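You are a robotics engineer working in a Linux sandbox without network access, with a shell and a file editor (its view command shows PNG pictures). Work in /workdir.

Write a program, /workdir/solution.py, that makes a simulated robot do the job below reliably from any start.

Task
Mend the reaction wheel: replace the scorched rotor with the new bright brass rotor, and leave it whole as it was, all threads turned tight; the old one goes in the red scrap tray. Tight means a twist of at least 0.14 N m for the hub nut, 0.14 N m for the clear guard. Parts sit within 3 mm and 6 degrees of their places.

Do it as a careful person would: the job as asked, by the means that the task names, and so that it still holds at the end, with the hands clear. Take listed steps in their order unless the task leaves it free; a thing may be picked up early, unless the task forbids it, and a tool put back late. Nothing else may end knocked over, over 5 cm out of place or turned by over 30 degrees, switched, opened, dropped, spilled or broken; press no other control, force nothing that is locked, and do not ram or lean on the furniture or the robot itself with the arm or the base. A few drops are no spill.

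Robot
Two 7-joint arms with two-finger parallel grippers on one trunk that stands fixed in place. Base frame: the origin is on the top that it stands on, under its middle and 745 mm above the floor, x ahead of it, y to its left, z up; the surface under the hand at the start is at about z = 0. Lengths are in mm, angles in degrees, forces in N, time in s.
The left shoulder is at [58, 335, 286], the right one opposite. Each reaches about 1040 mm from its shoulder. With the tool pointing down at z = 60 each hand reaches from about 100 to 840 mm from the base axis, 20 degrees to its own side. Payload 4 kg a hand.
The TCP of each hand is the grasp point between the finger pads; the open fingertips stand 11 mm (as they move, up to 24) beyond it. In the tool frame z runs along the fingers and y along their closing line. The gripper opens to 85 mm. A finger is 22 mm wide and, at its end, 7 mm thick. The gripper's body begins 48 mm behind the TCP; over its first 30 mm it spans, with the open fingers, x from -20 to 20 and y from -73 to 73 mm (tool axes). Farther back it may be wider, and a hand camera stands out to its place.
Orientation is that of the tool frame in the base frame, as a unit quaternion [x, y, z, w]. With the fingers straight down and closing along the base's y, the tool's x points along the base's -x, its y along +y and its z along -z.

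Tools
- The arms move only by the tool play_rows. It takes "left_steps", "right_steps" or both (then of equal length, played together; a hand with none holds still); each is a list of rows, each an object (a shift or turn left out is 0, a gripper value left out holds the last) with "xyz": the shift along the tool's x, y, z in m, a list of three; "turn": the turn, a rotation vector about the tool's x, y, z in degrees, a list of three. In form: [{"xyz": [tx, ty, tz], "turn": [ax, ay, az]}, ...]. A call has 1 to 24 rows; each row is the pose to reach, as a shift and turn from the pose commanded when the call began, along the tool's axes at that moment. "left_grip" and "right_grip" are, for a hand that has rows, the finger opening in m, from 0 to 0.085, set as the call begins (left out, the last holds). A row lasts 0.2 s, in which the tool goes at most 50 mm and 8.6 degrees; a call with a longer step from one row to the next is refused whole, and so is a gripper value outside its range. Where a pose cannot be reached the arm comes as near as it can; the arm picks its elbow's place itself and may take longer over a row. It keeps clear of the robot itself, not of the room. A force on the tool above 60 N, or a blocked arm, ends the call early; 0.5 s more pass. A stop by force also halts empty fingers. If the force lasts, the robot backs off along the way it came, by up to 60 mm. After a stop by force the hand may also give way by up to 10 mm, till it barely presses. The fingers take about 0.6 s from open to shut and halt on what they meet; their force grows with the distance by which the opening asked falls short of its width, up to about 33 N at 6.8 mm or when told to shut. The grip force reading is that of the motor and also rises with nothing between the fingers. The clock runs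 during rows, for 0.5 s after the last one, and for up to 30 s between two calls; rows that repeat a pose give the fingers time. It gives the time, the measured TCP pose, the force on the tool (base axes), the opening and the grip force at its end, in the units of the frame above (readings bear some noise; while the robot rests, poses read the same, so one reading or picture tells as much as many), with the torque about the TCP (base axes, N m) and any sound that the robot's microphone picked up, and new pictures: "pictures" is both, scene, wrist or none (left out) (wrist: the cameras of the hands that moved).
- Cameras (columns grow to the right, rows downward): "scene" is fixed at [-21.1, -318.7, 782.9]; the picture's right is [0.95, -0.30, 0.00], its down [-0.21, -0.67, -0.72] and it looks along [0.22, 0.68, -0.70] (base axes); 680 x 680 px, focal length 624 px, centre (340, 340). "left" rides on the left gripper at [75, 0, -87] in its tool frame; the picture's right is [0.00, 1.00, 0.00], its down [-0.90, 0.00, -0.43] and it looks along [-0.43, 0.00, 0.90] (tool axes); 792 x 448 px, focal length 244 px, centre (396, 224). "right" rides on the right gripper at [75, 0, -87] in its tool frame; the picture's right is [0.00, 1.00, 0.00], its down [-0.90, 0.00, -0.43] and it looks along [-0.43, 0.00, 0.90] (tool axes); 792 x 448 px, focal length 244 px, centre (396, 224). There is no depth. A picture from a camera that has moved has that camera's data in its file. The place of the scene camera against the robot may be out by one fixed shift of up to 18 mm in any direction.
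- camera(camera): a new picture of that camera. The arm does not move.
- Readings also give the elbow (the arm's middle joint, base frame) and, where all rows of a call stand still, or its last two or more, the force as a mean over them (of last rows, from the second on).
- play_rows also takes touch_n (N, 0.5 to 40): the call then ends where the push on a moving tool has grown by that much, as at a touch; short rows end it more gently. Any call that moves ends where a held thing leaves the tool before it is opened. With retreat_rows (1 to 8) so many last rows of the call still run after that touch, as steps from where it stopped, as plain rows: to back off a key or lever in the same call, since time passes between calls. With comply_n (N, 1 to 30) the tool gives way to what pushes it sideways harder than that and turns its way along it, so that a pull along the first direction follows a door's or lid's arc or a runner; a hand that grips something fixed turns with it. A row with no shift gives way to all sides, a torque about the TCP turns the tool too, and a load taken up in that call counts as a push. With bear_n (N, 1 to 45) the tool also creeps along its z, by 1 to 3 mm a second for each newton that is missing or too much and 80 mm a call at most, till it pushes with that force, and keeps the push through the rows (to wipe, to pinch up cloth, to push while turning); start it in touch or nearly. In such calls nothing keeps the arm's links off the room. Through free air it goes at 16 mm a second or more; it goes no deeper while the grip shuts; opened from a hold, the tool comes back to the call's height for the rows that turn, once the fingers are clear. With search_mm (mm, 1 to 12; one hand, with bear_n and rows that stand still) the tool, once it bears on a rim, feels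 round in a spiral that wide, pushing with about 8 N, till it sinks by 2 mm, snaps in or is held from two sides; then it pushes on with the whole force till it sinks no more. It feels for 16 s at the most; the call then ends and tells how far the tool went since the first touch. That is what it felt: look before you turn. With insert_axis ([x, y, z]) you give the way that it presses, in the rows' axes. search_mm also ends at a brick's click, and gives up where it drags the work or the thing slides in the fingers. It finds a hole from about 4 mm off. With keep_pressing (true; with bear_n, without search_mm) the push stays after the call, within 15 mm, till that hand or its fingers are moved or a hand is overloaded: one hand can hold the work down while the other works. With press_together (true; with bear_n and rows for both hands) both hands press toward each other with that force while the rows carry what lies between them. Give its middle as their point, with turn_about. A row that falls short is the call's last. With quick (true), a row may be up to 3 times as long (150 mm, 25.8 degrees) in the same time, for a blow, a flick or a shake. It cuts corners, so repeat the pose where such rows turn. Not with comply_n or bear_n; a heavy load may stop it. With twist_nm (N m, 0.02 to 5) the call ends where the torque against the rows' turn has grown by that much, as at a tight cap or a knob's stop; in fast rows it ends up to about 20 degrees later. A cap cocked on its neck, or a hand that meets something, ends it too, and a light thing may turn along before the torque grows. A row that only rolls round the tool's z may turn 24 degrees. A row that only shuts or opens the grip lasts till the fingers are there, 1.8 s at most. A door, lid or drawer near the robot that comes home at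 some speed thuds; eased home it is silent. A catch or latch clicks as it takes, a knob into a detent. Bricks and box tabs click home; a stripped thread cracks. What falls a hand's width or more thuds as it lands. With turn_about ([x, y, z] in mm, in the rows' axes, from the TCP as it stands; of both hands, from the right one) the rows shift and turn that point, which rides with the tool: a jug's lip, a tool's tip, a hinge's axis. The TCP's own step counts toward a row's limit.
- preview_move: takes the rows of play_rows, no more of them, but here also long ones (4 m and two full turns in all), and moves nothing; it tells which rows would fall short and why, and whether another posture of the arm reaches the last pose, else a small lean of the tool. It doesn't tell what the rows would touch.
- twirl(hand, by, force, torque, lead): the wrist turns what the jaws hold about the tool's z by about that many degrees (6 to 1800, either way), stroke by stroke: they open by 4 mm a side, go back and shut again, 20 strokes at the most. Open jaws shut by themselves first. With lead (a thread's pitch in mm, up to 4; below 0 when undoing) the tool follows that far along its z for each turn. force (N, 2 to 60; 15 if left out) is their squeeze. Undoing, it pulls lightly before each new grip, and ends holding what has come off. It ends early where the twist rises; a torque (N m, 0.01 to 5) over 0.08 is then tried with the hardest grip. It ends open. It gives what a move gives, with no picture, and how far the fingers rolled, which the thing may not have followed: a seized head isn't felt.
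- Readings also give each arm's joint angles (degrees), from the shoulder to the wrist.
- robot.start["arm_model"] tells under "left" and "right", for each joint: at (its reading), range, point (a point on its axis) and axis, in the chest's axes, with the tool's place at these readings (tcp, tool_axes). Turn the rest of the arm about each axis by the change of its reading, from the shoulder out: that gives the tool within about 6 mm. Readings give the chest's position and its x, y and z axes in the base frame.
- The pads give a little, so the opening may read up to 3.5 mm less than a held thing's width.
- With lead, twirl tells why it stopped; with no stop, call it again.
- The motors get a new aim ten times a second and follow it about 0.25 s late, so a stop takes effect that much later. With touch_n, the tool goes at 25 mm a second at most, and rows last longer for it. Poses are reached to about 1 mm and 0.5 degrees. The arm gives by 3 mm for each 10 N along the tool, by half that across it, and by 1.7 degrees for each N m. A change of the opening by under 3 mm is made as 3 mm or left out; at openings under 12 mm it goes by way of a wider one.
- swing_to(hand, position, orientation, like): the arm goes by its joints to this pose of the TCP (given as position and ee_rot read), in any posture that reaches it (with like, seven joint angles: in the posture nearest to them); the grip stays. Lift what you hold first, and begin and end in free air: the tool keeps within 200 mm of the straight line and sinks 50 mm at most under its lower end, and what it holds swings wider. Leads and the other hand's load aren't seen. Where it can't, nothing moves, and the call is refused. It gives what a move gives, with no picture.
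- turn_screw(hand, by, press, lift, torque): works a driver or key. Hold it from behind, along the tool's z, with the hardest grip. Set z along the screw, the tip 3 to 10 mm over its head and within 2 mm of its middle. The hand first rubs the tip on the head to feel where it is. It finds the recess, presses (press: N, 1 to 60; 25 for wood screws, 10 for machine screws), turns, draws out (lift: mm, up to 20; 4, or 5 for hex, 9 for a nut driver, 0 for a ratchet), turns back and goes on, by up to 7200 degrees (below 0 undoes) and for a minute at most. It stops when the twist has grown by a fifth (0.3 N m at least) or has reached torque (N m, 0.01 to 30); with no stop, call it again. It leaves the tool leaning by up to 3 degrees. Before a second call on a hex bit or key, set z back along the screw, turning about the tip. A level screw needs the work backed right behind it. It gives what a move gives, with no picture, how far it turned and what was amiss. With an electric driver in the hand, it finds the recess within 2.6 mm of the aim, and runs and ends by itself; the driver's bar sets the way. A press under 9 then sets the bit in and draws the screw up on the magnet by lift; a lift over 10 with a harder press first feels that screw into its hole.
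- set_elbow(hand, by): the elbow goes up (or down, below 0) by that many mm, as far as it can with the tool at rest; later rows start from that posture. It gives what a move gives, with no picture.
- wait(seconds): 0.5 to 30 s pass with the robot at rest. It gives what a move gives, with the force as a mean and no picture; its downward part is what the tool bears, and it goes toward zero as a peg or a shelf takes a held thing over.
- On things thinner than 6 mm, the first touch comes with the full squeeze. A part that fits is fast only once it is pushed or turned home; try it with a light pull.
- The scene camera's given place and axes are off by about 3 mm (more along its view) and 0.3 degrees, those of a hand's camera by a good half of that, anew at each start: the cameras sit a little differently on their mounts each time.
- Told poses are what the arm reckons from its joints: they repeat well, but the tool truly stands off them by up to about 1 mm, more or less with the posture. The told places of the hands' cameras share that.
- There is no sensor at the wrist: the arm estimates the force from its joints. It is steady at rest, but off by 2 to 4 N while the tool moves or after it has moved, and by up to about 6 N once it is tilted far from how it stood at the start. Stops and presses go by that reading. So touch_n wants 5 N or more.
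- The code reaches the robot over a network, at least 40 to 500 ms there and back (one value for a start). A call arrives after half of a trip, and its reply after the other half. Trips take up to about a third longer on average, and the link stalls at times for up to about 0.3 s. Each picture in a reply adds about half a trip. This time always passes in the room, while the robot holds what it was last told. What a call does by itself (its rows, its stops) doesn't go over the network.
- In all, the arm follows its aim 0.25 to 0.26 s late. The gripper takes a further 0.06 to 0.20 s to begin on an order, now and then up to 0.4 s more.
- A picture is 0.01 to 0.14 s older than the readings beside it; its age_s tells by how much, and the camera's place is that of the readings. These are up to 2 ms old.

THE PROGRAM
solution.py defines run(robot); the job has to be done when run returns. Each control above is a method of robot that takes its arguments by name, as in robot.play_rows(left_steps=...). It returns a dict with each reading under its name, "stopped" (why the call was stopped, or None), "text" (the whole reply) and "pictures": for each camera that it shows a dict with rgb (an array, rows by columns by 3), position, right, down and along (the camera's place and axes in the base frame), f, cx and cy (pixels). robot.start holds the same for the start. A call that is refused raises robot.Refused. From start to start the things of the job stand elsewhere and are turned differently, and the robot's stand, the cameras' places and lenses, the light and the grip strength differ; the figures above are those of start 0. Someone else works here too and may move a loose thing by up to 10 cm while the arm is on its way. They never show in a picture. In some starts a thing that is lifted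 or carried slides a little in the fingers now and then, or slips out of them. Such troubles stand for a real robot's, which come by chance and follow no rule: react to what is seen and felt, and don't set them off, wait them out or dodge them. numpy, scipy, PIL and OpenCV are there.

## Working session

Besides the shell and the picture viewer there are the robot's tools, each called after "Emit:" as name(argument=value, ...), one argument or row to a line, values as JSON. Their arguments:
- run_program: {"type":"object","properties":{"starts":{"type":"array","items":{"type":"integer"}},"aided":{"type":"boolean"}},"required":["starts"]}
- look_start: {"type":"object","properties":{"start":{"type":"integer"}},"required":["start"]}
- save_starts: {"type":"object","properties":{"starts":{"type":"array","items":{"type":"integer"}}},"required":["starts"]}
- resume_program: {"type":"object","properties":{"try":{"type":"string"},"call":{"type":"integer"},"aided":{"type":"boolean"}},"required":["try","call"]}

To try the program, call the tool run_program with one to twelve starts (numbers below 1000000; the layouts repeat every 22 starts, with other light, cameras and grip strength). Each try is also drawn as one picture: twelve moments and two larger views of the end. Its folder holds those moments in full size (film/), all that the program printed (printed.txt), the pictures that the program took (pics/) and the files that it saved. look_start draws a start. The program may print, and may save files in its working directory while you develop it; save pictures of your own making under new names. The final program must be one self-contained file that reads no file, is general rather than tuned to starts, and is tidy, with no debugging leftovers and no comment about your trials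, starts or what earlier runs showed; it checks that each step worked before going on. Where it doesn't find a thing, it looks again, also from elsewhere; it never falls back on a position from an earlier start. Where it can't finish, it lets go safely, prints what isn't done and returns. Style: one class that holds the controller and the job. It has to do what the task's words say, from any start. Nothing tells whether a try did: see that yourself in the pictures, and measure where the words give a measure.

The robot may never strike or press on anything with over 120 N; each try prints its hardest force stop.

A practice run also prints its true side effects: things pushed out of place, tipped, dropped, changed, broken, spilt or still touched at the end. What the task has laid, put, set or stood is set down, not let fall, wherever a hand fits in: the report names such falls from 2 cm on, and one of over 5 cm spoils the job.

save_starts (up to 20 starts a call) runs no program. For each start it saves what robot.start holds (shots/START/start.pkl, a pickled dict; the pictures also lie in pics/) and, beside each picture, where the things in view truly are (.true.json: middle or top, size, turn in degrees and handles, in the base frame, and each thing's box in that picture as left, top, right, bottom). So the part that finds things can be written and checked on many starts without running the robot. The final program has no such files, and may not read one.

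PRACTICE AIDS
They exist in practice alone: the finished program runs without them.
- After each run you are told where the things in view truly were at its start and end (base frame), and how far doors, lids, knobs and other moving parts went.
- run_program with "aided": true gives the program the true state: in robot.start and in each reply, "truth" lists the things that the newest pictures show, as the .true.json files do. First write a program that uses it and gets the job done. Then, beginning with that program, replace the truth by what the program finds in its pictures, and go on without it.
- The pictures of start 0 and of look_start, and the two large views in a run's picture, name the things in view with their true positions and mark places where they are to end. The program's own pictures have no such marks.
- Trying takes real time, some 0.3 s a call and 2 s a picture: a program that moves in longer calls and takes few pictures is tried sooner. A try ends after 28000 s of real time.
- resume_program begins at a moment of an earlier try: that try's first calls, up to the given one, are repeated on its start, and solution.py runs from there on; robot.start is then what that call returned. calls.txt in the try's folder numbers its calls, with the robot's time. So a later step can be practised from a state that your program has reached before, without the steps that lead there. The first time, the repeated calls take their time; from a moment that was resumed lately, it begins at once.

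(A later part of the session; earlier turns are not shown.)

```bash
cd /workdir; wc -l dev/p_*; cat dev/p_0head* dev/p_1motion*
```

```text
  121 dev/p_0head.py
  397 dev/p_1motion.py
  258 dev/p_2vision.py
  187 dev/p_3look.py
  277 dev/p_4skills.py
  113 dev/p_5job.py
 1353 total
"""Mend the reaction wheel: swap the scorched rotor for the brass one and close the wheel up again.

Lengths are in mm and angles in degrees, in the robot's base frame.
"""
import itertools
from collections import namedtuple

import cv2
import numpy as np
from scipy.optimize import least_squares
from scipy.spatial.transform import Rotation

# width: where it is gripped; tip: height of the fingertips over its foot; seat: its foot on the wheel;
# pitch and thread: pitch and length of its thread, if it has one.
Part = namedtuple("Part", "radius height width tip seat pitch thread")
PARTS = {
    "guard": Part(45, 86, 34, 71.5, 12, 1.5, 4.5),
    "nut": Part(12, 12, 23, 1.5, 59, 1.25, 7.5),
    "disc": Part(18, 13, 22, 4.0, 46, 0, 0),
    "scorched rotor": Part(28, 16, 56, 1.8, 30, 0, 0),
    "brass rotor": Part(28, 16, 56, 1.8, 30, 0, 0),
}
OLD, NEW = "scorched rotor", "brass rotor"
PLATE_TOP, SHAFT_TOP, TRAY_FLOOR = 12, 68, 4
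SCREW_RADIUS, SCREW_TOP = 70.71, 13.4

# The leaflet is a board that leans back; its drawings are given across and up its face, from the middle of its
# foot (the wheel from above) and from there (the other dark ones, with their radius).
LEAFLET_HALF, LEAFLET_LEAN, LEAFLET_RISE, LEAFLET_FOOT = 210, 29.5, 266, 195
LEAFLET_EYE = 126, 68
LEAFLET_MARKS = (-152, 50, 14), (-278, 31, 9), (-77, 144, 14), (24, 146, 13)

# Mixes of the logarithms of red, green and blue.
TINTS = {"light": (0.33, 0.33, 0.33), "dark": (-0.33, -0.33, -0.33), "pale": (0.6, 0.6, -0.5),
         "red": (1, -0.8, -0.2), "not red": (-1, 0.8, 0.2), "yellow": (0.2, 0.8, -1)}
# A round thing as it looks: its tint at one radius differs from that at another; the heights of its foot and top.
Blob = namedtuple("Blob", "tint inside outside foot top")
TRAY = Blob("red", 40, 96, 0, 30)
BLOBS = {
    "guard": Blob("light", 43.5, 50, 3, 6),
    "nut": Blob("red", 8, 16, 0, 12),
    "disc": Blob("dark", 9, 22, 0, 7),
    "scorched rotor": Blob("dark", 22, 34, 0, 16),
    "brass rotor": Blob("yellow", 22, 34, 0, 16),
}
# The round outlines that each part shows from above: their radius, and their lower and upper edge.
RIMS = {"guard": ((17.2, 70, 86), (44.3, 0, 66)), "nut": ((11.8, 0, 12),), "disc": ((18, 0, 3),),
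        "scorched rotor": ((28, 0, 16),), "brass rotor": ((28, 0, 16),)}

HANDS = ("left", "right")
UPPER_ARM, FOREARM, HAND = 420.8, 314.4, 309.5
NEAREST, FARTHEST = 256, 726
CAMERA_OFFSET = 75
# Heights: of a resting hand, of an empty hand over the closed wheel, of a part's foot over the shaft and the table.
HIGH, OVER_WHEEL, OVER_SHAFT, OVER_TABLE = 400, 135, 80, 24
TABLE_MIDDLE, TABLE_REACH = (100, 0), 680
# The twist (N m) that a tight thread must hold, the twist that ends a stroke, and how far the hand presses meanwhile.
TIGHT, TWIST_LIMIT, PRESS = 0.18, 0.38, 3
# A load (N) that is more than a part weighs and less than the wheel does.
HEAVY = 5.5
# The outline of a finger and half the palm in the hand's own picture, from its centre, in focal lengths.
OPEN_FINGER = np.array([(32, 11), (48, 11), (66, 32), (82, 35), (118, 47), (146, 95), (0, 95), (0, 63), (40, 63), (45, 53),
                        (32, 32)]) / 100
SHUT_FINGER = np.array([(-2, 4), (10, 4), (17, 22), (37, 27), (72, 48), (142, 95), (0, 95), (0, 63), (0, 63), (0, 53),
                        (-2, 32)]) / 100

# A pose: the TCP, the heading of the hand's camera side, and the lean of the tool about its closing line.
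Pose = namedtuple("Pose", "at heading lean")
View = namedtuple("View", "hand position axes f centre logs")


class Trouble(Exception):
    """A step did not work out."""


class Dropped(Trouble):
    """The held part left the fingers."""


def wrap(angle, period=360):
    return (angle + period / 2) % period - period / 2


def unit(angle):
    return np.stack([np.cos(np.radians(angle)), np.sin(np.radians(angle))], -1)


def bearing(vector):
    vector = np.asarray(vector)
    return np.degrees(np.arctan2(vector[..., 1], vector[..., 0]))


def local(points, place):
    """The x and y of points in the frame of a place (x, y, turn)."""
    shift = points[..., :2] - place[:2]
    return shift @ unit(place[2]), shift @ unit(place[2] + 90)


class Mender:
    """The controller of both arms, the vision and the job."""

    def __init__(self, robot):
        self.robot = robot
        self.now = robot.start
        chest = np.array(self.now["chest position"], float)
        self.shoulder = {hand: chest + [*self.now["arm_model"][hand]["point"][0][:2], 0] for hand in HANDS}
        self.aim = {hand: self.measured(hand) for hand in HANDS}
        self.pose = {hand: Pose(at, float(bearing(turn.apply([1, 0, 0]))), 0) for hand, (at, turn) in self.aim.items()}
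        self.mount = {hand: np.zeros(6) for hand in HANDS}
        self.far, self.near = sorted(HANDS, key=lambda hand: abs(self.pose[hand].at[1]))
        self.hand = self.main = self.span = None
        self.planned = False
        self.held, self.offset, self.idle_force = None, 0, 0
        self.wheel = self.tray = self.leaflet = None
        self.stack = ["scorched rotor", "disc", "nut", "guard"]
        self.rise = {"nut": 0.0, "guard": 0.0}
        self.tight = set()
        self.loose = {}
        self.table = None
        self.barred = []

    # ---------------------------------------------------------------- readings and rows

    def reading(self, name):
        return self.now[f"{self.hand}_{name}"]

    def measured(self, hand):
        return np.array(self.now[f"{hand}_position"], float), Rotation.from_quat(self.now[f"{hand}_ee_rot"])

    def rows(self, places, turns):
        """The rows that lead from the commanded pose through these tool poses."""
        at, turn = self.aim[self.hand]
        shifts = turn.inv().apply(places - at) / 1000
        rolls = (turn.inv() * turns).as_rotvec(degrees=True)
        return [{"xyz": shift.tolist(), "turn": roll.tolist()} for shift, roll in zip(shifts, rolls)]

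    def play(self, places, turns, opening=None, free=True, **limits):
        """Play tool poses, one a row, and keep track of the commanded pose. Returns why it stopped, or None."""
        hand, first = self.hand, 0
        at, turn = self.aim[hand]
        swing = (turn.inv() * turns[0]).as_rotvec(degrees=True)
        extra = int(max(np.linalg.norm(places[0] - at) / 49, np.hypot(*swing[:2]) / 3, abs(swing[2]) / 20))
        if extra:
            shares = np.arange(1, extra + 2)[:-1, None] / (extra + 1)
            places = np.r_[at + shares * (places[0] - at), places]
            turns = Rotation.concatenate([turn * Rotation.from_rotvec(shares * swing, degrees=True), turns])
        while first < len(places):
            count = int(np.ceil((len(places) - first) / np.ceil((len(places) - first) / 24)))
            swept = np.degrees((self.aim[hand][1].inv() * turns[first:first + count]).magnitude())
            count = max(1, int(np.argmax(np.append(swept, 180) > 170)))
            last = first + count - 1
            order = {f"{hand}_steps": self.rows(places[first:last + 1], turns[first:last + 1]), **limits}
            if opening is not None:
                order[f"{hand}_grip"] = opening / 1000
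            length = np.linalg.norm(places[last] - self.aim[hand][0])
            self.now = self.robot.play_rows(**order)
            at, turn = self.measured(hand)
            stop = self.now["stopped"] or ("out of reach" if "out of reach" in self.now["text"] else None)
            if stop:
                self.aim[hand] = at, turn
            else:
                gain = min(0.3 + length / 400, 0.9) if free else 0
                error = (turns[last].inv() * turn).as_rotvec()
                self.aim[hand] = (places[last] + gain * (at - places[last]),
                                  turns[last] * Rotation.from_rotvec(error * min(gain, 0.4)))
            if self.held and self.reading("gripper_width") < PARTS[self.held].width - 6:
                self.resync()
                raise Dropped(f"the {self.held} left the fingers")
            if stop:
                self.resync()
                return stop
            first = last + 1
        return None

    def resync(self):
        """Take the measured place and heading as the hand's pose, after a move that ended early."""
        at, turn = self.measured(self.hand)
        self.pose[self.hand] = Pose(at, float(bearing(turn.apply([0, 1, 0])) + 90), self.pose[self.hand].lean)

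    def grip(self, opening):
        """Set the opening with the hand at rest, and return the width that is read."""
        at, turn = self.aim[self.hand]
        self.play(np.array([at, at]), Rotation.concatenate([turn, turn]), opening=opening, free=False)
        return self.reading("gripper_width")

    # ---------------------------------------------------------------- the arm's shape and the room

    @staticmethod
    def fingertip(opening):
        """How far the fingertips stand beyond the TCP."""
        return np.interp(opening, [0, 28, 42, 56, 70, 85], [24.2, 23.8, 22.3, 19.8, 16, 11])
< truncated lines 236-301 >
...rm at rest."""
        x, y, z = np.moveaxis(points, -1, 0)
        other = HANDS[hand == "left"]
        shoulder = self.shoulder[other]
        elbow = self.elbows(other, self.rest_pose(other).at[None] + [0, 0, HAND])[0]
        return np.min([
            self.outside(np.hypot(x, y) - 51, z - 50),
            self.outside(np.hypot(x, y) - 42, z - 90),
            self.outside(abs(x + 25) - 98, abs(y) - 29, abs(z - 99) - 10),
            self.outside(np.hypot(x + 85, y) - 37, abs(z - 108) - 19),
            self.off_line(points, (-3, 0, 100), (-200, 0, 900)) - 22,
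            self.off_line(points, shoulder * [1, 1, 0], shoulder) - 49,
            self.off_line(points, shoulder - [0, 0, 25], elbow) - 62], axis=0)

    def solids(self):
        """The radius and top of each round thing on the wheel's axis."""
        parts = [(PARTS[name].radius, PARTS[name].seat + self.rise.get(name, 0) + PARTS[name].height) for name in self.stack]
        return [(41, 22), (22, 30), (5, SHAFT_TOP)] + parts

    def support(self, xy):
        """The height of what a loose part would lie on at this place."""
        x, y = local(xy, self.wheel)
        if max(abs(x), abs(y)) < 60:
            return max([PLATE_TOP] + [top for radius, top in self.solids() if np.hypot(x, y) < radius])
        x, y = local(xy, self.tray)
        return TRAY_FLOOR if abs(x) < 63 and abs(y) < 48 else 0

    def off_things(self, points, skip=()):
        """The distance from points to the things on the table, but for those to skip."""
        z = points[..., 2]
        gaps = [np.full(z.shape, 999.0)]
        if self.leaflet is not None:
            x, y = local(points, self.leaflet)
            face = np.stack([-y, z], -1) @ unit(LEAFLET_LEAN)
            gaps.append(self.outside(abs(x) - LEAFLET_HALF, np.maximum(face, y - LEAFLET_FOOT), z - LEAFLET_RISE) - 12)
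        if self.tray is not None and "tray" not in skip:
            x, y = local(points, self.tray)
            gaps.append(self.outside(abs(self.outside(abs(x) - 63, abs(y) - 48)) - 3, z - 30))
        if self.wheel is not None and "wheel" not in skip:
            x, y = local(points, self.wheel)
            gaps.append(self.outside(abs(x) - 60, abs(y) - 60, z - PLATE_TOP - 2))
            gaps += [self.outside(np.hypot(x, y) - radius, z - top) for radius, top in self.solids()]
        for name, foot in self.loose.items():
            if name not in skip and name != self.held:
                out = np.linalg.norm(points[..., :2] - foot[:2], axis=-1)
                gaps.append(self.outside(out - PARTS[name].radius, z - foot[2] - PARTS[name].height))
        return np.min(gaps, axis=0)

    def clearance(self, hand, polar, opening, load=None, skip=()):
        """For each polar pose: the least gap around the arm and its load, and the tilt that the pose needs."""
        places, turns, tilt = self.tool_poses(hand, polar)
        balls = self.hand_balls(opening)
        if load:
            part = PARTS[load]
            foot = self.fingertip(part.width) + part.tip
            balls = np.r_[balls, [(*(part.radius - 6) * unit(a), foot - 6, 6) for a in range(0, 360, 30)],
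                          [(0, 0, foot - 6, 6)]]
        points = places[:, None] + np.einsum("nij,kj->nki", turns.as_matrix(), balls[:, :3])
        shoulder = self.shoulder[hand]
        own = self.off_line(points, shoulder * [1, 1, 0], shoulder) - 60
        gaps = np.min([self.off_robot(hand, points), self.off_things(points, skip), own], axis=0) - balls[:, 3]
        wrists = places - HAND * turns.apply([0, 0, 1])
        elbows = self.elbows(hand, wrists)
        share = np.linspace(0, 0.8, 5)[:, None]
        links = np.concatenate([elbows[:, None] + share * (end - elbows)[:, None] for end in (wrists, shoulder)], 1)
        link_gaps = np.minimum(self.off_robot(hand, links), self.off_things(links)) - 48
        return np.minimum(gaps.min(1), link_gaps.min(1)), tilt

    # ---------------------------------------------------------------- moves

    def timed(self, way, step, roll_step=8.0, ease=True):
        """Tool poses along a polar way, one a row, of at most step mm each and gentle at both ends."""
        fine = self.filled(way, 240)
        places, turns, _ = self.tool_poses(self.hand, fine)
        cost = np.maximum(np.linalg.norm(np.diff(places, axis=0), axis=1) / step,
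                          np.degrees((turns[:-1].inv() * turns[1:]).magnitude()) / roll_step)
        clock = np.r_[0, np.cumsum(cost + 1e-9)]
        ramp = [0.3, 0.65] if ease and clock[-1] > 2.5 else []
        beats = np.array(ramp + [1] * max(1, int(np.ceil(clock[-1] - 2 * sum(ramp)))) + ramp[::-1])
        times = np.cumsum(beats) / beats.sum() * clock[-1]
        return self.tool_poses(self.hand, np.array([np.interp(times, clock, column) for column in fine.T]).T)[:2]

    def reachable(self, way):
        """Whether the robot itself finds this polar way in reach."""
        places, turns = self.timed(way, 60, 25, ease=False)
        keep = np.unique(np.linspace(0, len(places) - 1, min(len(places), 24)).round().astype(int))
        at, turn = self.aim[self.hand]
        swept = np.degrees((turn.inv() * turns[keep]).magnitude())
        keep = keep[:max(1, int(np.argmax(np.append(swept, 180) > 170)))]
        try:
            reply = self.robot.preview_move(**{f"{self.hand}_steps": self.rows(places[keep], turns[keep])})
        except self.robot.Refused:
            return True
        return "fall short" not in reply["text"]

    @staticmethod
    def filled(way, count):
        """About so many polar poses along a way."""
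        return np.concatenate([np.linspace(one, other, max(count // (len(way) - 1), 3)) for one, other in zip(way, way[1:])])

    def bare(self, places):
        """How far the bare table reaches around these places."""
        cells, room = self.table
        index = np.round((places - cells[0, 0, :2]) / (cells[1, 1, :2] - cells[0, 0, :2])).astype(int)
        return room[tuple(np.clip(index, 0, len(room) - 1).T)]

    def carrying_height(self):
        return self.grasp_pose(self.held, np.array([0, 0, OVER_TABLE]), 0, self.pose[self.hand].lean).at[2]

    def hugging(self, way):
        """A polar way, brought down to where the held part rides just clear of the table and of what stands on it."""
        fine, rises = self.filled(way, 48), np.r_[0:80:8, 96, 130, 180, 240]
        stacked = np.tile(fine, (len(rises), 1, 1))
        stacked[..., 2] = self.carrying_height() + rises[:, None]
        gaps, _ = self.clearance(self.hand, stacked.reshape(-1, 5), PARTS[self.held].width, self.held)
        places = self.tool_poses(self.hand, fine)[0][:, :2]
        costs = rises[:, None] + 2 * np.clip(11 - gaps.reshape(len(rises), -1), 0, None) ** 2
        costs[rises < 16] += 40 * (self.bare(places) < 3)
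        along = np.r_[0, np.cumsum(np.linalg.norm(np.diff(places, axis=0), axis=1))]
        fine[:, 2] = (stacked[costs.argmin(0), 0, 2] - 1.5 * abs(along[:, None] - along)).max(1)
        return [way[0], *fine, way[-1]]

    def routes(self, goal):
        """The polar ways from the hand's pose to a goal that keep clear of everything, the best first.

        A part is carried low, so that it doesn't fall far if it leaves the fingers.
        """
        start, end = self.polar(self.hand, self.pose[self.hand]), self.polar(self.hand, goal)
        floor = max(start[2], end[2])
        ways = [[start, end]] + ([self.hugging([start, end])] if self.held else [])
        for top in [floor] + [z for z in (floor + 40, floor + 90, 310, HIGH) if z > floor + 20]:
            rise, fall = (np.r_[pose[:2], top, pose[3:]] for pose in (start, end))
            ways.append([start, rise, fall, end])
            for bulge, (first, second) in itertools.product((0, -90, 90, -200), ((0.25, 0.75), (0.02, 0.5), (0.5, 0.98))):
                out, back = rise + first * (fall - rise), rise + second * (fall - rise)
                out[3], back[3] = rise[3], fall[3]
                for via in (out, back):
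                    via[1] = np.clip(via[1] + bulge, 200, 700)
                ways.append([start, rise, out, back, fall, end])
                if self.held and top == floor:
                    ways.append(self.hugging([start, out, back, end]))
        opening = max(self.reading("gripper_width"), 20)
        ranked = []
        for way in ways:
            fine = self.filled(way, 120)
            gaps, tilt = self.clearance(self.hand, fine, opening, self.held)
            if gaps.min() < min(3, gaps[0] - 1, gaps[-1] - 1) or abs(tilt).max() > 30:
                continue
            places = self.tool_poses(self.hand, fine)[0]
            steps = np.linalg.norm(np.diff(places, axis=0), axis=1) + 0.6 * abs(np.diff(fine[:, 3]))
            costs = 1 + np.clip(25 - gaps, 0, 25) ** 2 / 40 + abs(tilt) / 15
            if self.held:
                costs += np.clip(fine[:, 2] - self.carrying_height(), 0, None) / 4
            ranked.append((steps @ costs[1:], len(ranked), way))
        return [way for _, _, way in sorted(ranked)]

    def travel(self, goal, then=None, opening=None):
        """Go to a pose by a clear route, from which the pose "then" must be in reach too. Returns whether it did."""
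        onward = [] if then is None else [self.polar(self.hand, then)]
        for _ in range(2):
            way = next((way for way in self.routes(goal)[:5] if self.reachable(way + onward)), None)
            if way is None:
                break
            stop = self.play(*self.timed(way, 24 if self.held else 45), opening=opening)
            if stop is None:
                self.pose[self.hand] = goal
                return True
            if stop != "out of reach":
                raise Trouble("the arm met something on its way")
        return False

    def shift(self, goal, step=20, roll_step=8.0, **options):
        """Go straight to a pose near by. Returns why the move stopped, or None."""
        way = [self.polar(self.hand, self.pose[self.hand]), self.polar(self.hand, goal)]
        stop = self.play(*self.timed(way, step, roll_step, ease=step > 5), **options)
        if stop is None:
            self.pose[self.hand] = goal
        return stop

    def settle(self, goal, step=20, **options):
        """Go straight to a pose near by, and try again till the hand stands within half a millimetre of it."""
        for _ in range(3):
            stop = self.shift(goal, step, **options)
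            if stop or np.linalg.norm((self.measured(self.hand)[0] - goal.at) * [1, 1, 0.5]) < 0.6:
                return

    def raised(self, by, pose=None):
        pose = pose or self.pose[self.hand]
        return pose._replace(at=pose.at + [0, 0, by])

    def use(self, hand):
        """Make this the working hand; the other one goes to rest first."""
        if self.hand not in (None, hand):
            self.rest()
        self.hand = hand

    def rest(self):
        goal = self.rest_pose(self.hand)
        if np.linalg.norm(self.pose[self.hand].at - goal.at) > 5:
            if not self.travel(goal):
                raise Trouble(f"the {self.hand} hand has no clear way to its rest")
            self.square_up()

    def square_up(self):
        """Bring the arm back into its upright plane, with the hand high in free air."""
        hand = self.hand
        at, turn = self.aim[hand]
        azimuth, _, _, roll, _ = self.polar(hand, self.pose[hand])
        wrist = at - HAND * turn.apply([0, 0, 1])
        elbow = self.elbows(hand, wrist[None])[0]
        if np.linalg.norm(self.reading("elbow") - elbow) < 30:
            return
        upper, fore, tool = (bearing([link[2], link[:2] @ unit(azimuth)]) % 360
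                             for link in (elbow - self.shoulder[hand], wrist - elbow, at - wrist))
        sense = np.sign(self.robot.start["arm_model"][hand]["axis"][0][2])
        like = [sense * azimuth, wrap(upper), 0, wrap(fore - upper), 0, wrap(tool - fore), sense * roll]
        try:
            self.now = self.robot.swing_to(hand=hand, position=at.tolist(), orientation=turn.as_quat().tolist(),
                                           like=[float(angle) for angle in like])
        except self.robot.Refused:
            return
        self.aim[hand] = self.measured(hand)

    # ---------------------------------------------------------------- where and how to take a part

    def grasp_pose(self, name, foot, heading, lean=0):
        """The pose in which the hand holds a part whose foot is at this place."""
        part = PARTS[name]
        sine, cosine = np.sin(np.radians(lean)), np.cos(np.radians(lean))
        back = self.fingertip(part.width)
        ahead = (back - 6) * sine + (self.offset if name == self.held else 0)
        return Pose(np.array([*foot[:2] - ahead * unit(heading),
                              foot[2] + part.tip + 11 * abs(sine) + back * cosine]), heading, lean)

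    def wheel_pose(self, name, rise, heading):
        """The pose in which the hand holds a part on the wheel's axis, so far over its seat."""
        return self.grasp_pose(name, np.array([*self.wheel[:2], PARTS[name].seat + rise]), heading)

    def grasps(self, hand, name, foot, leans=(0, 10, -10, 20, -20, 30, -30), skip=(), spare=14):
        """The clear ways for a hand to hold a part at this place, as (cost, pose), the best first."""
        azimuth = bearing(foot[:2] - self.shoulder[hand][:2])
        poses = [self.grasp_pose(name, foot, azimuth + roll, lean) for lean in leans for roll in range(-150, 151, 10)]
        low = np.array([self.polar(hand, pose) for pose in poses])
        found = [self.clearance(hand, low + [0, 0, rise, 0, 0], PARTS[name].width + spare, skip=(name, *skip))
                 for rise in (0, 30, 60)]
        gaps, tilt = np.min([gap for gap, _ in found], axis=0), found[0][1]
        costs = np.clip(20 - gaps, 0, 20) + abs(low[:, 4]) + abs(low[:, 3]) / 30
        return [(costs[k], poses[k]) for k in np.argsort(costs) if gaps[k] > 2 and abs(tilt[k]) < 0.2]

    def stroke_ranges(self, hand):
        """The ranges of headings through which a hand can turn over the wheel, as (worth, low, high), the best first."""
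        rolls = np.arange(-140, 141, 10)
        azimuth = bearing(self.wheel[:2] - self.shoulder[hand][:2])
        gaps = np.full(len(rolls), 999.0)
        for name, rise in (("guard", 0), ("guard", 10), ("nut", 0), ("disc", 0)):
            polar = [self.polar(hand, self.wheel_pose(name, rise, azimuth + roll)) for roll in rolls]
            gap, tilt = self.clearance(hand, np.array(polar), PARTS[name].width + 14, skip=("wheel",))
            gaps = np.minimum(gaps, np.where(abs(tilt) < 0.2, gap, -1))
        return sorted(((size * 10 + min(gaps[k:k + size + 1].min(), 25) * 2 - abs(rolls[k] + size * 5) / 4,
                        azimuth + rolls[k], azimuth + rolls[k + size])
                       for size in (15, 12, 9, 6) for k in range(len(rolls) - size) if gaps[k:k + size + 1].min() > 4),
                      reverse=True)
```

```bash
cd /workdir; sed -n 1,130p dev/p_1motion* | sed -n 60,135p
```

```text
        """Set the opening with the hand at rest, and return the width that is read."""
        at, turn = self.aim[self.hand]
        self.play(np.array([at, at]), Rotation.concatenate([turn, turn]), opening=opening, free=False)
        return self.reading("gripper_width")

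    # ---------------------------------------------------------------- the arm's shape and the room

    @staticmethod
    def fingertip(opening):
        """How far the fingertips stand beyond the TCP."""
        return np.interp(opening, [0, 28, 42, 56, 70, 85], [24.2, 23.8, 22.3, 19.8, 16, 11])

    def polar(self, hand, pose):
        """A pose as bearing and distance from the arm's foot, height, roll of the wrist, and lean."""
        shift = pose.at[:2] - self.shoulder[hand][:2]
        azimuth = bearing(shift)
        return np.array([azimuth, np.hypot(*shift), pose.at[2], wrap(pose.heading - azimuth), pose.lean])

    def tool_poses(self, hand, polar):
        """Tool places and turns for polar poses, and the tilt that was added to bring the wrist in reach."""
        azimuth, radius, height, roll, lean = np.atleast_2d(polar).T
        places = np.c_[self.shoulder[hand][:2] + radius[:, None] * unit(azimuth), height]
        upright = Rotation.from_euler("ZXY", np.c_[azimuth + roll, np.full_like(roll, 180), lean], degrees=True)
        across = np.c_[unit(azimuth + 90), np.zeros_like(roll)]
        tilt = np.zeros_like(roll)
        for _ in range(8):
            turns = Rotation.from_rotvec(across * tilt[:, None], degrees=True) * upright
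            span = np.linalg.norm(places - HAND * turns.apply([0, 0, 1]) - self.shoulder[hand], axis=1)
            tilt = np.clip(tilt + (np.clip(span, NEAREST, FARTHEST) - span) / 5.4, -35, 35)
        return places, turns, tilt

    def elbows(self, hand, wrists):
        """Where the elbow stands, at its highest, for these wrist places."""
        line = wrists - self.shoulder[hand]
        span = np.linalg.norm(line, axis=1, keepdims=True)
        line = line / span
        up = [0, 0, 1] - line * line[:, 2:]
        along = (span ** 2 + UPPER_ARM ** 2 - FOREARM ** 2) / (2 * span)
        rise = np.sqrt(np.maximum(UPPER_ARM ** 2 - along ** 2, 0))
        return self.shoulder[hand] + along * line + rise * up / np.linalg.norm(up, axis=1, keepdims=True)

    def hand_balls(self, opening):
        """Balls (x, y, z, radius) in the tool frame that cover the hand."""
        tip, half = self.fingertip(opening), opening / 2
        balls = [(0, 0, -75, 34), (0, 0, -105, 40), (-40, 0, -100, 24), (84, 0, -97, 23), (55, 0, -112, 14)]
        balls += [(0, 0, z, 41) for z in (-140, -180, -220, -260)] + [(0, 0, -HAND, 54)]
        for side in (-1, 1):
            balls += [(0, side * (half - 1), tip - 11, 11), (0, side * (half + 2), tip - 28, 13),
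                      (0, side * (half + 10), tip - 60, 21), (0, side * (44 + half / 5), -90, 21),
                      (58, side * 24, -145, 26)]
        return np.array(balls, float)

    def rest_pose(self, hand):
        """Where an idle hand waits: drawn in, or turned outward if its arm stands among the work."""
        if hand != self.near:
            return self.lookout(hand)
        side = np.sign(self.shoulder[hand][1])
        return Pose(np.array([self.shoulder[hand][0], self.shoulder[hand][1] + 310 * side, HIGH]), 90 * side, 0)

    def lookout(self, hand):
        """The pose from which a hand's camera sees the table around the arm's foot."""
        return Pose(np.array([230, 250 * np.sign(self.shoulder[hand][1]), HIGH]), 0, 0)

    @staticmethod
    def outside(*overshoots):
        """The distance to a solid, from how far a point lies beyond each of its pairs of faces."""
        overshoots = np.array(np.broadcast_arrays(*overshoots))
        return np.linalg.norm(np.maximum(overshoots, 0), axis=0) + np.minimum(overshoots.max(0), 0)

    @staticmethod
    def off_line(points, one, other):
```

```bash
cd /workdir; cat dev/p_2vision*
```

```text
    # ---------------------------------------------------------------- pictures

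    def snap(self):
        """A new view from the working hand's camera, with what the hand and its load hide blanked out."""
        return self.view(self.hand, self.robot.camera(camera=self.hand)["pictures"][self.hand])

    def view(self, hand, picture):
        axes = np.stack([picture[axis] for axis in ("right", "down", "along")], 1)
        view = View(hand, np.array(picture["position"], float), axes, picture["f"],
                    np.array([picture["cx"], picture["cy"]]) - 0.5, np.log(picture["rgb"].astype(np.float32) + 12))
        opening = self.now[f"{hand}_gripper_width"]
        finger = (SHUT_FINGER + (OPEN_FINGER - SHUT_FINGER) * opening / 85) * view.f
        outlines = [view.centre + finger, view.centre + finger * [-1, 1]]
        if self.held:
            part, (at, turn) = PARTS[self.held], self.measured(hand)
            rim = [(*(part.radius + 3) * unit(angle), self.fingertip(opening) + part.tip + z)
                   for angle in range(0, 360, 20) for z in (2, -part.height)]
            outlines.append(cv2.convexHull(np.float32(self.project(view, at + turn.apply(rim)))))
        for outline in outlines:
            cv2.fillPoly(view.logs, [np.int32(outline)], (np.nan,) * 3)
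        return view

    def project(self, view, points, mount=None):
        """The pixels of points in a view, allowing for how the camera sits on its mount."""
        mount = self.mount[view.hand] if mount is None else mount
        axes = view.axes @ Rotation.from_rotvec(mount[3:], degrees=True).as_matrix()
        kind = np.asarray(points).dtype.type
        rays = (points - kind(view.position + view.axes @ mount[:3])) @ kind(axes)
        return kind(view.centre) + kind(view.f) * rays[..., :2] / np.maximum(rays[..., 2:], 1)

    def sample(self, view, image, points):
        """The values of a view's image at points of the room; NaN where they aren't seen."""
        pixels = np.float32(self.project(view, points)).reshape(len(points), -1, 2)
        values = cv2.remap(image, pixels, None, cv2.INTER_LINEAR, borderValue=(np.nan,) * 4)
        return values.reshape(points.shape[:-1] + image.shape[2:])

    @staticmethod
    def shade(view, tint, blur=1.5):
        """One mix of a view's log colours as a grey image, blurred by about so many mm on the table."""
        return cv2.GaussianBlur(view.logs @ np.float32(TINTS[tint]), (0, 0), blur * view.f / view.position[2])

    @staticmethod
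    def grid(middle, reach, step, height=0.0):
        """A square of points on a level plane."""
        line = np.arange(-round(reach / step), round(reach / step) + 1) * step
        x, y = np.meshgrid(middle[0] + line, middle[1] + line, indexing="ij")
        return np.float32(np.stack([x, y, np.full_like(x, height, float)], -1))

    @staticmethod
    def peaks(scores, apart, count):
        """The indices of the highest scores that lie some cells apart."""
        scores = np.float32(np.nan_to_num(scores, nan=-9))
        tops = np.argwhere(scores >= cv2.dilate(scores, np.ones((2 * apart + 1,) * 2, np.uint8)))
        return [tuple(top) for top in tops[np.argsort(-scores[tuple(tops.T)])[:count]]]

    # ---------------------------------------------------------------- finders

    def blobs(self, views, blob, middle, reach, count=6):
        """Round things that stand out from what is around them, as (score, xy), the best first."""
        cells = self.grid(middle, reach, np.clip((blob.outside - blob.inside) / 3, 2 if reach < 200 else 3.5, 6))
        around = np.float32(np.c_[unit(np.arange(0, 360, 22.5)), np.zeros(16)])
        scores = 0
        for view in views:
            image = self.shade(view, blob.tint)
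            facing = (view.position - cells) @ around.T > blob.outside
            edges = cells[:, :, None] + blob.outside * around
            edges[..., 2] = np.where(facing, blob.foot, blob.top)
            contrast = (self.sample(view, image, cells[:, :, None] + blob.inside * around + [0, 0, blob.top])
                        - self.sample(view, image, edges))
            ranked = np.sort(np.nan_to_num(np.clip(contrast, -0.2, 1), nan=-0.2), axis=-1)
            scores = scores + np.maximum(ranked[..., 3:9].mean(-1), 0)
        scores = cv2.GaussianBlur(np.float32(scores), (0, 0), 1)
        return [(scores[top], np.float64(cells[top][:2])) for top in self.peaks(scores, 6, count)]

    def matches(self, looks, stencil, guess, reach, step, turns, count=1):
        """The places (x, y, turn) at which a stencil of (x, y, z, value) fits the images, as (score, place)."""
        cells = self.grid(guess, reach, step)
        scores = np.zeros((len(turns), *cells.shape[:2]))
        for score, turn in zip(scores, turns):
            points = cells[:, :, None] + np.float32(Rotation.from_euler("z", turn, degrees=True).apply(stencil[:, :3]))
            for view, image in looks:
                values = self.sample(view, image, points)
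                seen = np.float32(np.isfinite(values))
                values, share = np.nan_to_num(values), np.maximum(seen.sum(-1, keepdims=True), 1)
                values = (values - values.sum(-1, keepdims=True) / share) * seen
                wanted = (np.float32(stencil[:, 3]) - (seen @ np.float32(stencil[:, 3:])) / share) * seen
                spread = ((values ** 2).sum(-1) + 0.01 * len(stencil)) * ((wanted ** 2).sum(-1) + 1e-3)
                score += np.maximum((values * wanted).sum(-1) / np.sqrt(spread), 0) ** 3 * seen.mean(-1)
        best = scores.max(0)
        return [(best[top], np.array([*cells[top][:2], turns[scores[:, top[0], top[1]].argmax()]], float))
                for top in self.peaks(best, 4, count)]

    def refined(self, looks, stencil, place, reach, swing):
        """The best fit of a stencil near a place, as (score, place), found in ever finer steps."""
        while True:
            score, place = self.matches(looks, stencil, place, reach, reach / 4, place[2] + np.linspace(-1, 1, 7) * swing)[0]
            if reach < 3:
                return score, place
            reach, swing = reach / 2.5, swing / 2.5

    def find_wheel(self, views, middle, reach):
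        """The wheel's plate, known by the bright screws in its dark blue corners, as (score, place)."""
        looks = [(view, self.shade(view, "pale", 1.0 if view.position[2] > 350 else 1.6)) for view in views]
        cells, turns = self.grid(middle, reach + SCREW_RADIUS, 2.5, SCREW_TOP), np.arange(0, 90, 3)
        votes = np.zeros((len(turns), *cells.shape[:2]), np.float32)
        for view, image in looks:
            flat = np.nan_to_num(self.sample(view, image, cells), nan=9)
            dots = cv2.morphologyEx(flat, cv2.MORPH_TOPHAT, cv2.getStructuringElement(cv2.MORPH_ELLIPSE, (7, 7)))
            dots = cv2.dilate(np.minimum(dots, 0.4), np.ones((2, 2), np.uint8))
            for vote, turn in zip(votes, turns):
                shifts = np.round(SCREW_RADIUS * unit(turn + np.arange(45, 360, 90)) / 2.5).astype(int)
                four = np.array([np.roll(dots, -shift, (0, 1)) for shift in shifts])
                vote += np.maximum(four.sum(0) - 2 * four.max(0), 0)
        quarter = [(50, 50, SCREW_TOP, 3)]
        for x, y, z, value in ((56, 42, 12, 0), (44, 42, 12, 0), (54, 30, 12, 0), (54, 14, 12, 0), (72, 45, 6, 1), (72, 15, 6, 1)):
            quarter += [(x, y, z, value), (y, x, z, value)]
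        stencil = np.array([(x * a, y * b, z, value) for x, y, z, value in quarter for a in (-1, 1) for b in (-1, 1)])
        found = [self.matches(looks, stencil, cells[top], 4, 2, turns[votes[:, top[0], top[1]].argmax()] + np.arange(-2, 3, 2))[0]
                 for top in self.peaks(votes.max(0), 3, 50)]
        return self.refined(looks, stencil, max(found, key=lambda fit: fit[0])[1], 4, 3)

    def find_tray(self, views, middle, reach):
        """The red tray, as (score, place)."""
        stencil = []
        for inset, value in ((10, 1), (4, 1), (-4, 0), (-10, 0)):
            for share in np.linspace(-0.85, 0.85, 5):
                for side, (z, taper) in itertools.product((-1, 1), ((30, 0), (3, 2))):
                    stencil += [(side * (65 - taper - inset), share * 50, z, value),
                                (share * 65, side * (50 - taper - inset), z, value)]
        stencil = np.array(stencil)
        looks = [(view, np.minimum(self.shade(view, "red"), 0.6)) for view in views]
        found = [self.matches(looks, stencil, xy, 30, 6, np.arange(0, 180, 12))[0]
                 for _, xy in self.blobs(views, TRAY, middle, reach, count=3)]
        return self.refined(looks, stencil, max(found, key=lambda fit: fit[0])[1], 6, 8)

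    def find_leaflet(self, views, middle, reach):
        """The leaflet, known by its drawing of the wheel from above and the other dark drawings, as (score, place)."""
        eye = [(4, 0, 0), (-4, 0, 0)] + [(*26 * unit(a), 1) for a in range(0, 360, 60)] + [(*(46 + a % 90 / 4) * unit(a), 0) for a in range(0, 360, 45)]
        face = eye + [(*radius * unit(a), value) for radius, value in ((9, 0), (19, 1), (33, 1), (43, 0))
                      for a in range(0, 360, 45)]
        for share, side, (out, value) in itertools.product((-40, -15, 15, 40), (-1, 1), ((47, 0), (57, 1))):
            face += [(side * out, share, value), (share, side * out, value)]
        for u, v, radius in LEAFLET_MARKS:
            face += [(*(u, v) + out * unit(a), value) for out, value in ((radius - 5, 0), (radius + 7, 1))
                     for a in range(0, 360, 60)]
        lean = np.radians(LEAFLET_LEAN)
        stencil = np.array([(u, v * np.sin(lean), (v + LEAFLET_EYE[1]) * np.cos(lean), value) for u, v, value in face])
        looks = [(view, self.shade(view, "light", 2)) for view in views]
        rough = self.matches(looks, stencil[:len(eye)], middle, reach, 7, np.arange(0, 360, 20), count=20)
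        found = [self.matches(looks, stencil, place, 9, 3, place[2] + np.arange(-36, 37, 3))[0] for _, place in rough]
        score, place = self.refined(looks, stencil, max(found, key=lambda fit: fit[0])[1], 4, 3)
        place[:2] -= LEAFLET_EYE[0] * unit(place[2]) + LEAFLET_EYE[1] * np.sin(lean) * unit(place[2] + 90)
        return score, place

    # ---------------------------------------------------------------- fine measures

    def screw_fits(self, view, middle, reach, step):
        """A grid on the plate's level, and how much the view looks like a screw's head at each cell."""
        out = np.hypot(*np.moveaxis(self.grid((0, 0), 6, step)[..., :2], -1, 0))
        head = cv2.GaussianBlur(np.float32(np.select([out < 1.7, out < 4], [0, 1], 0.3)), (0, 0), 0.6 / step)
        cells, rim = self.grid(middle, reach + 6, step, SCREW_TOP), len(head) // 2
        patch = self.sample(view, np.exp(view.logs).mean(-1), cells)
        seen = cv2.blur(np.float32(np.isfinite(patch)), head.shape)[rim:-rim, rim:-rim] > 0.85
        if seen.any():
            patch = np.nan_to_num(patch, nan=np.nanmedian(patch))
            seen = seen * cv2.matchTemplate(patch, head, cv2.TM_CCOEFF_NORMED)
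        return cells[rim:-rim, rim:-rim], seen

    def screws(self, view, place):
        """The plate's screws that a close view shows, as (bearing on the plate, pixel)."""
        found = []
        for angle in range(45, 360, 90):
            cells, fits = self.screw_fits(view, place[:2] + SCREW_RADIUS * unit(place[2] + angle), 4, 0.2)
            if fits.max() > 0.62:
                found.append((angle, self.project(view, cells[np.unravel_index(fits.argmax(), fits.shape)])))
        return found

    def spot_wheel(self, view, place):
        """The place of a wheel that was turned (two screws must show) or moved (three), in a close view, or None."""
        cells, fits = self.screw_fits(view, place, 190, 0.5)
        dots = np.array([cells[top][:2] for top in self.peaks(fits, 8, 12) if fits[top] > 0.62], float)
        found = []
        for one, other in itertools.permutations(dots, 2):
            for apart, aside, turn in ((100, 50, 0), (2 * SCREW_RADIUS, 0, 45)):
                if abs(np.linalg.norm(other - one) - apart) < 2.5:
                    along = bearing(other - one)
                    middle = (one + other) / 2 + aside * unit(along + 90)
                    corners = middle + SCREW_RADIUS * unit(along + turn + np.arange(45, 360, 90))
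                    count = np.sum(np.linalg.norm(corners[:, None] - dots, axis=-1).min(1) < 3)
                    if count > 2 or np.linalg.norm(middle - place[:2]) < 15:
                        found.append((count, [*middle, place[2] + wrap(along + turn - place[2], 90)]))
        return np.array(max(found)[1]) if found else None

    def fit_wheel(self, views, place, calibrate=False):
        """The wheel's place from its screws in close views, or None; several views also give the camera's mount."""
        if place is None:
            return None
        seen = [(view, angle, pixel) for view in views for angle, pixel in self.screws(view, place)]
        known = self.mount[views[0].hand]
        leeway = np.array([2, 2, 2, 0.25, 0.25, 0.25]) * (1 if calibrate else 1e-3)

        def misfits(values):
            return np.concatenate([(self.project(view, [*values[:2] + SCREW_RADIUS * unit(values[2] + angle), SCREW_TOP],
                                                 known + values[3:] * leeway) - pixel) / 0.3
                                   for view, angle, pixel in seen] + [values[3:]])

        while len(seen) >= 2 * len(views):
            fit = least_squares(misfits, np.r_[place, np.zeros(6)], loss="soft_l1", f_scale=2)
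            errors = np.linalg.norm(fit.fun[:-6].reshape(-1, 2), axis=1)
            if errors.max() < 4:
                self.mount[views[0].hand] = known + fit.x[3:] * leeway * calibrate
                return fit.x[:3]
            seen.pop(errors.argmax())
        return None

    def outline(self, view, rim, foot):
        """The foot of a round part from its outline in a close view, and the share of the outline that fits."""
        radius, low, high = rim
        around, offsets = unit(np.arange(0, 360, 5)), np.arange(-4, 4.01, 0.1)
        middle, share = np.array(foot[:2], float), 0
        for _ in range(3):
            heights = foot[2] + np.where(around @ (view.position[:2] - middle) > radius, low, high)
            points = np.dstack([middle + around[:, None] * (radius + offsets)[:, None], heights[:, None] + 0 * offsets])
            colours = cv2.GaussianBlur(self.sample(view, np.exp(view.logs / 2), points), (9, 3), 3, sigmaY=3)
            slopes = np.linalg.norm(np.gradient(colours, axis=1), axis=-1)
            good = np.isfinite(slopes).all(1)
            if good.sum() < 30:
                return foot, 0
            edges, normals = offsets[slopes[good].argmax(1)], np.c_[around, np.ones(len(around))][good]
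            fit = least_squares(lambda values: np.r_[normals @ values - edges, values[2]], np.zeros(3),
                                loss="cauchy", f_scale=0.3)
            middle = middle + fit.x[:2]
            share = np.mean(abs(fit.fun[:-1]) < 0.6) * (abs(fit.x[2]) < 1.5)
        return np.array([*middle, foot[2]]), share

    def unevenness(self, view, cells):
        """How fast the colour changes at each cell of a grid on the table; NaN where it isn't seen."""
        step = cells[1, 0, 0] - cells[0, 0, 0]
        flat = self.sample(view, cv2.GaussianBlur(view.logs, (0, 0), max(0.8, 1.5 * view.f / view.position[2])), cells)
        return np.hypot(*(np.linalg.norm(slope, axis=-1) for slope in np.gradient(flat, step, axis=(0, 1))))

    def vacant(self, view, cells):
        """Whether a view shows no thing and no edge on this patch of the table."""
        return np.mean(self.unevenness(view, cells) > 0.05) < 0.01

    def table_map(self, views):
        """A grid on the table, and for each cell how far the bare top reaches around it."""
        cells = self.grid(self.wheel, 700, 4)
        beside = abs(np.linalg.norm(cells[..., :2] - self.wheel[:2], axis=-1) - 120) < 20
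        top = np.zeros(cells.shape[:2], bool)
        for view in views:
            even = cv2.erode(np.uint8(self.unevenness(view, cells) < 0.02), np.ones((3, 3), np.uint8))
            labels = cv2.connectedComponents(even, connectivity=4)[1]
            shares = np.bincount(labels[beside], minlength=2)[1:] / beside.sum()
            if shares.max() > 0.15:
                top |= labels == shares.argmax() + 1
        return cells, 4 * cv2.distanceTransform(np.uint8(top), cv2.DIST_L2, 5) + 2
```

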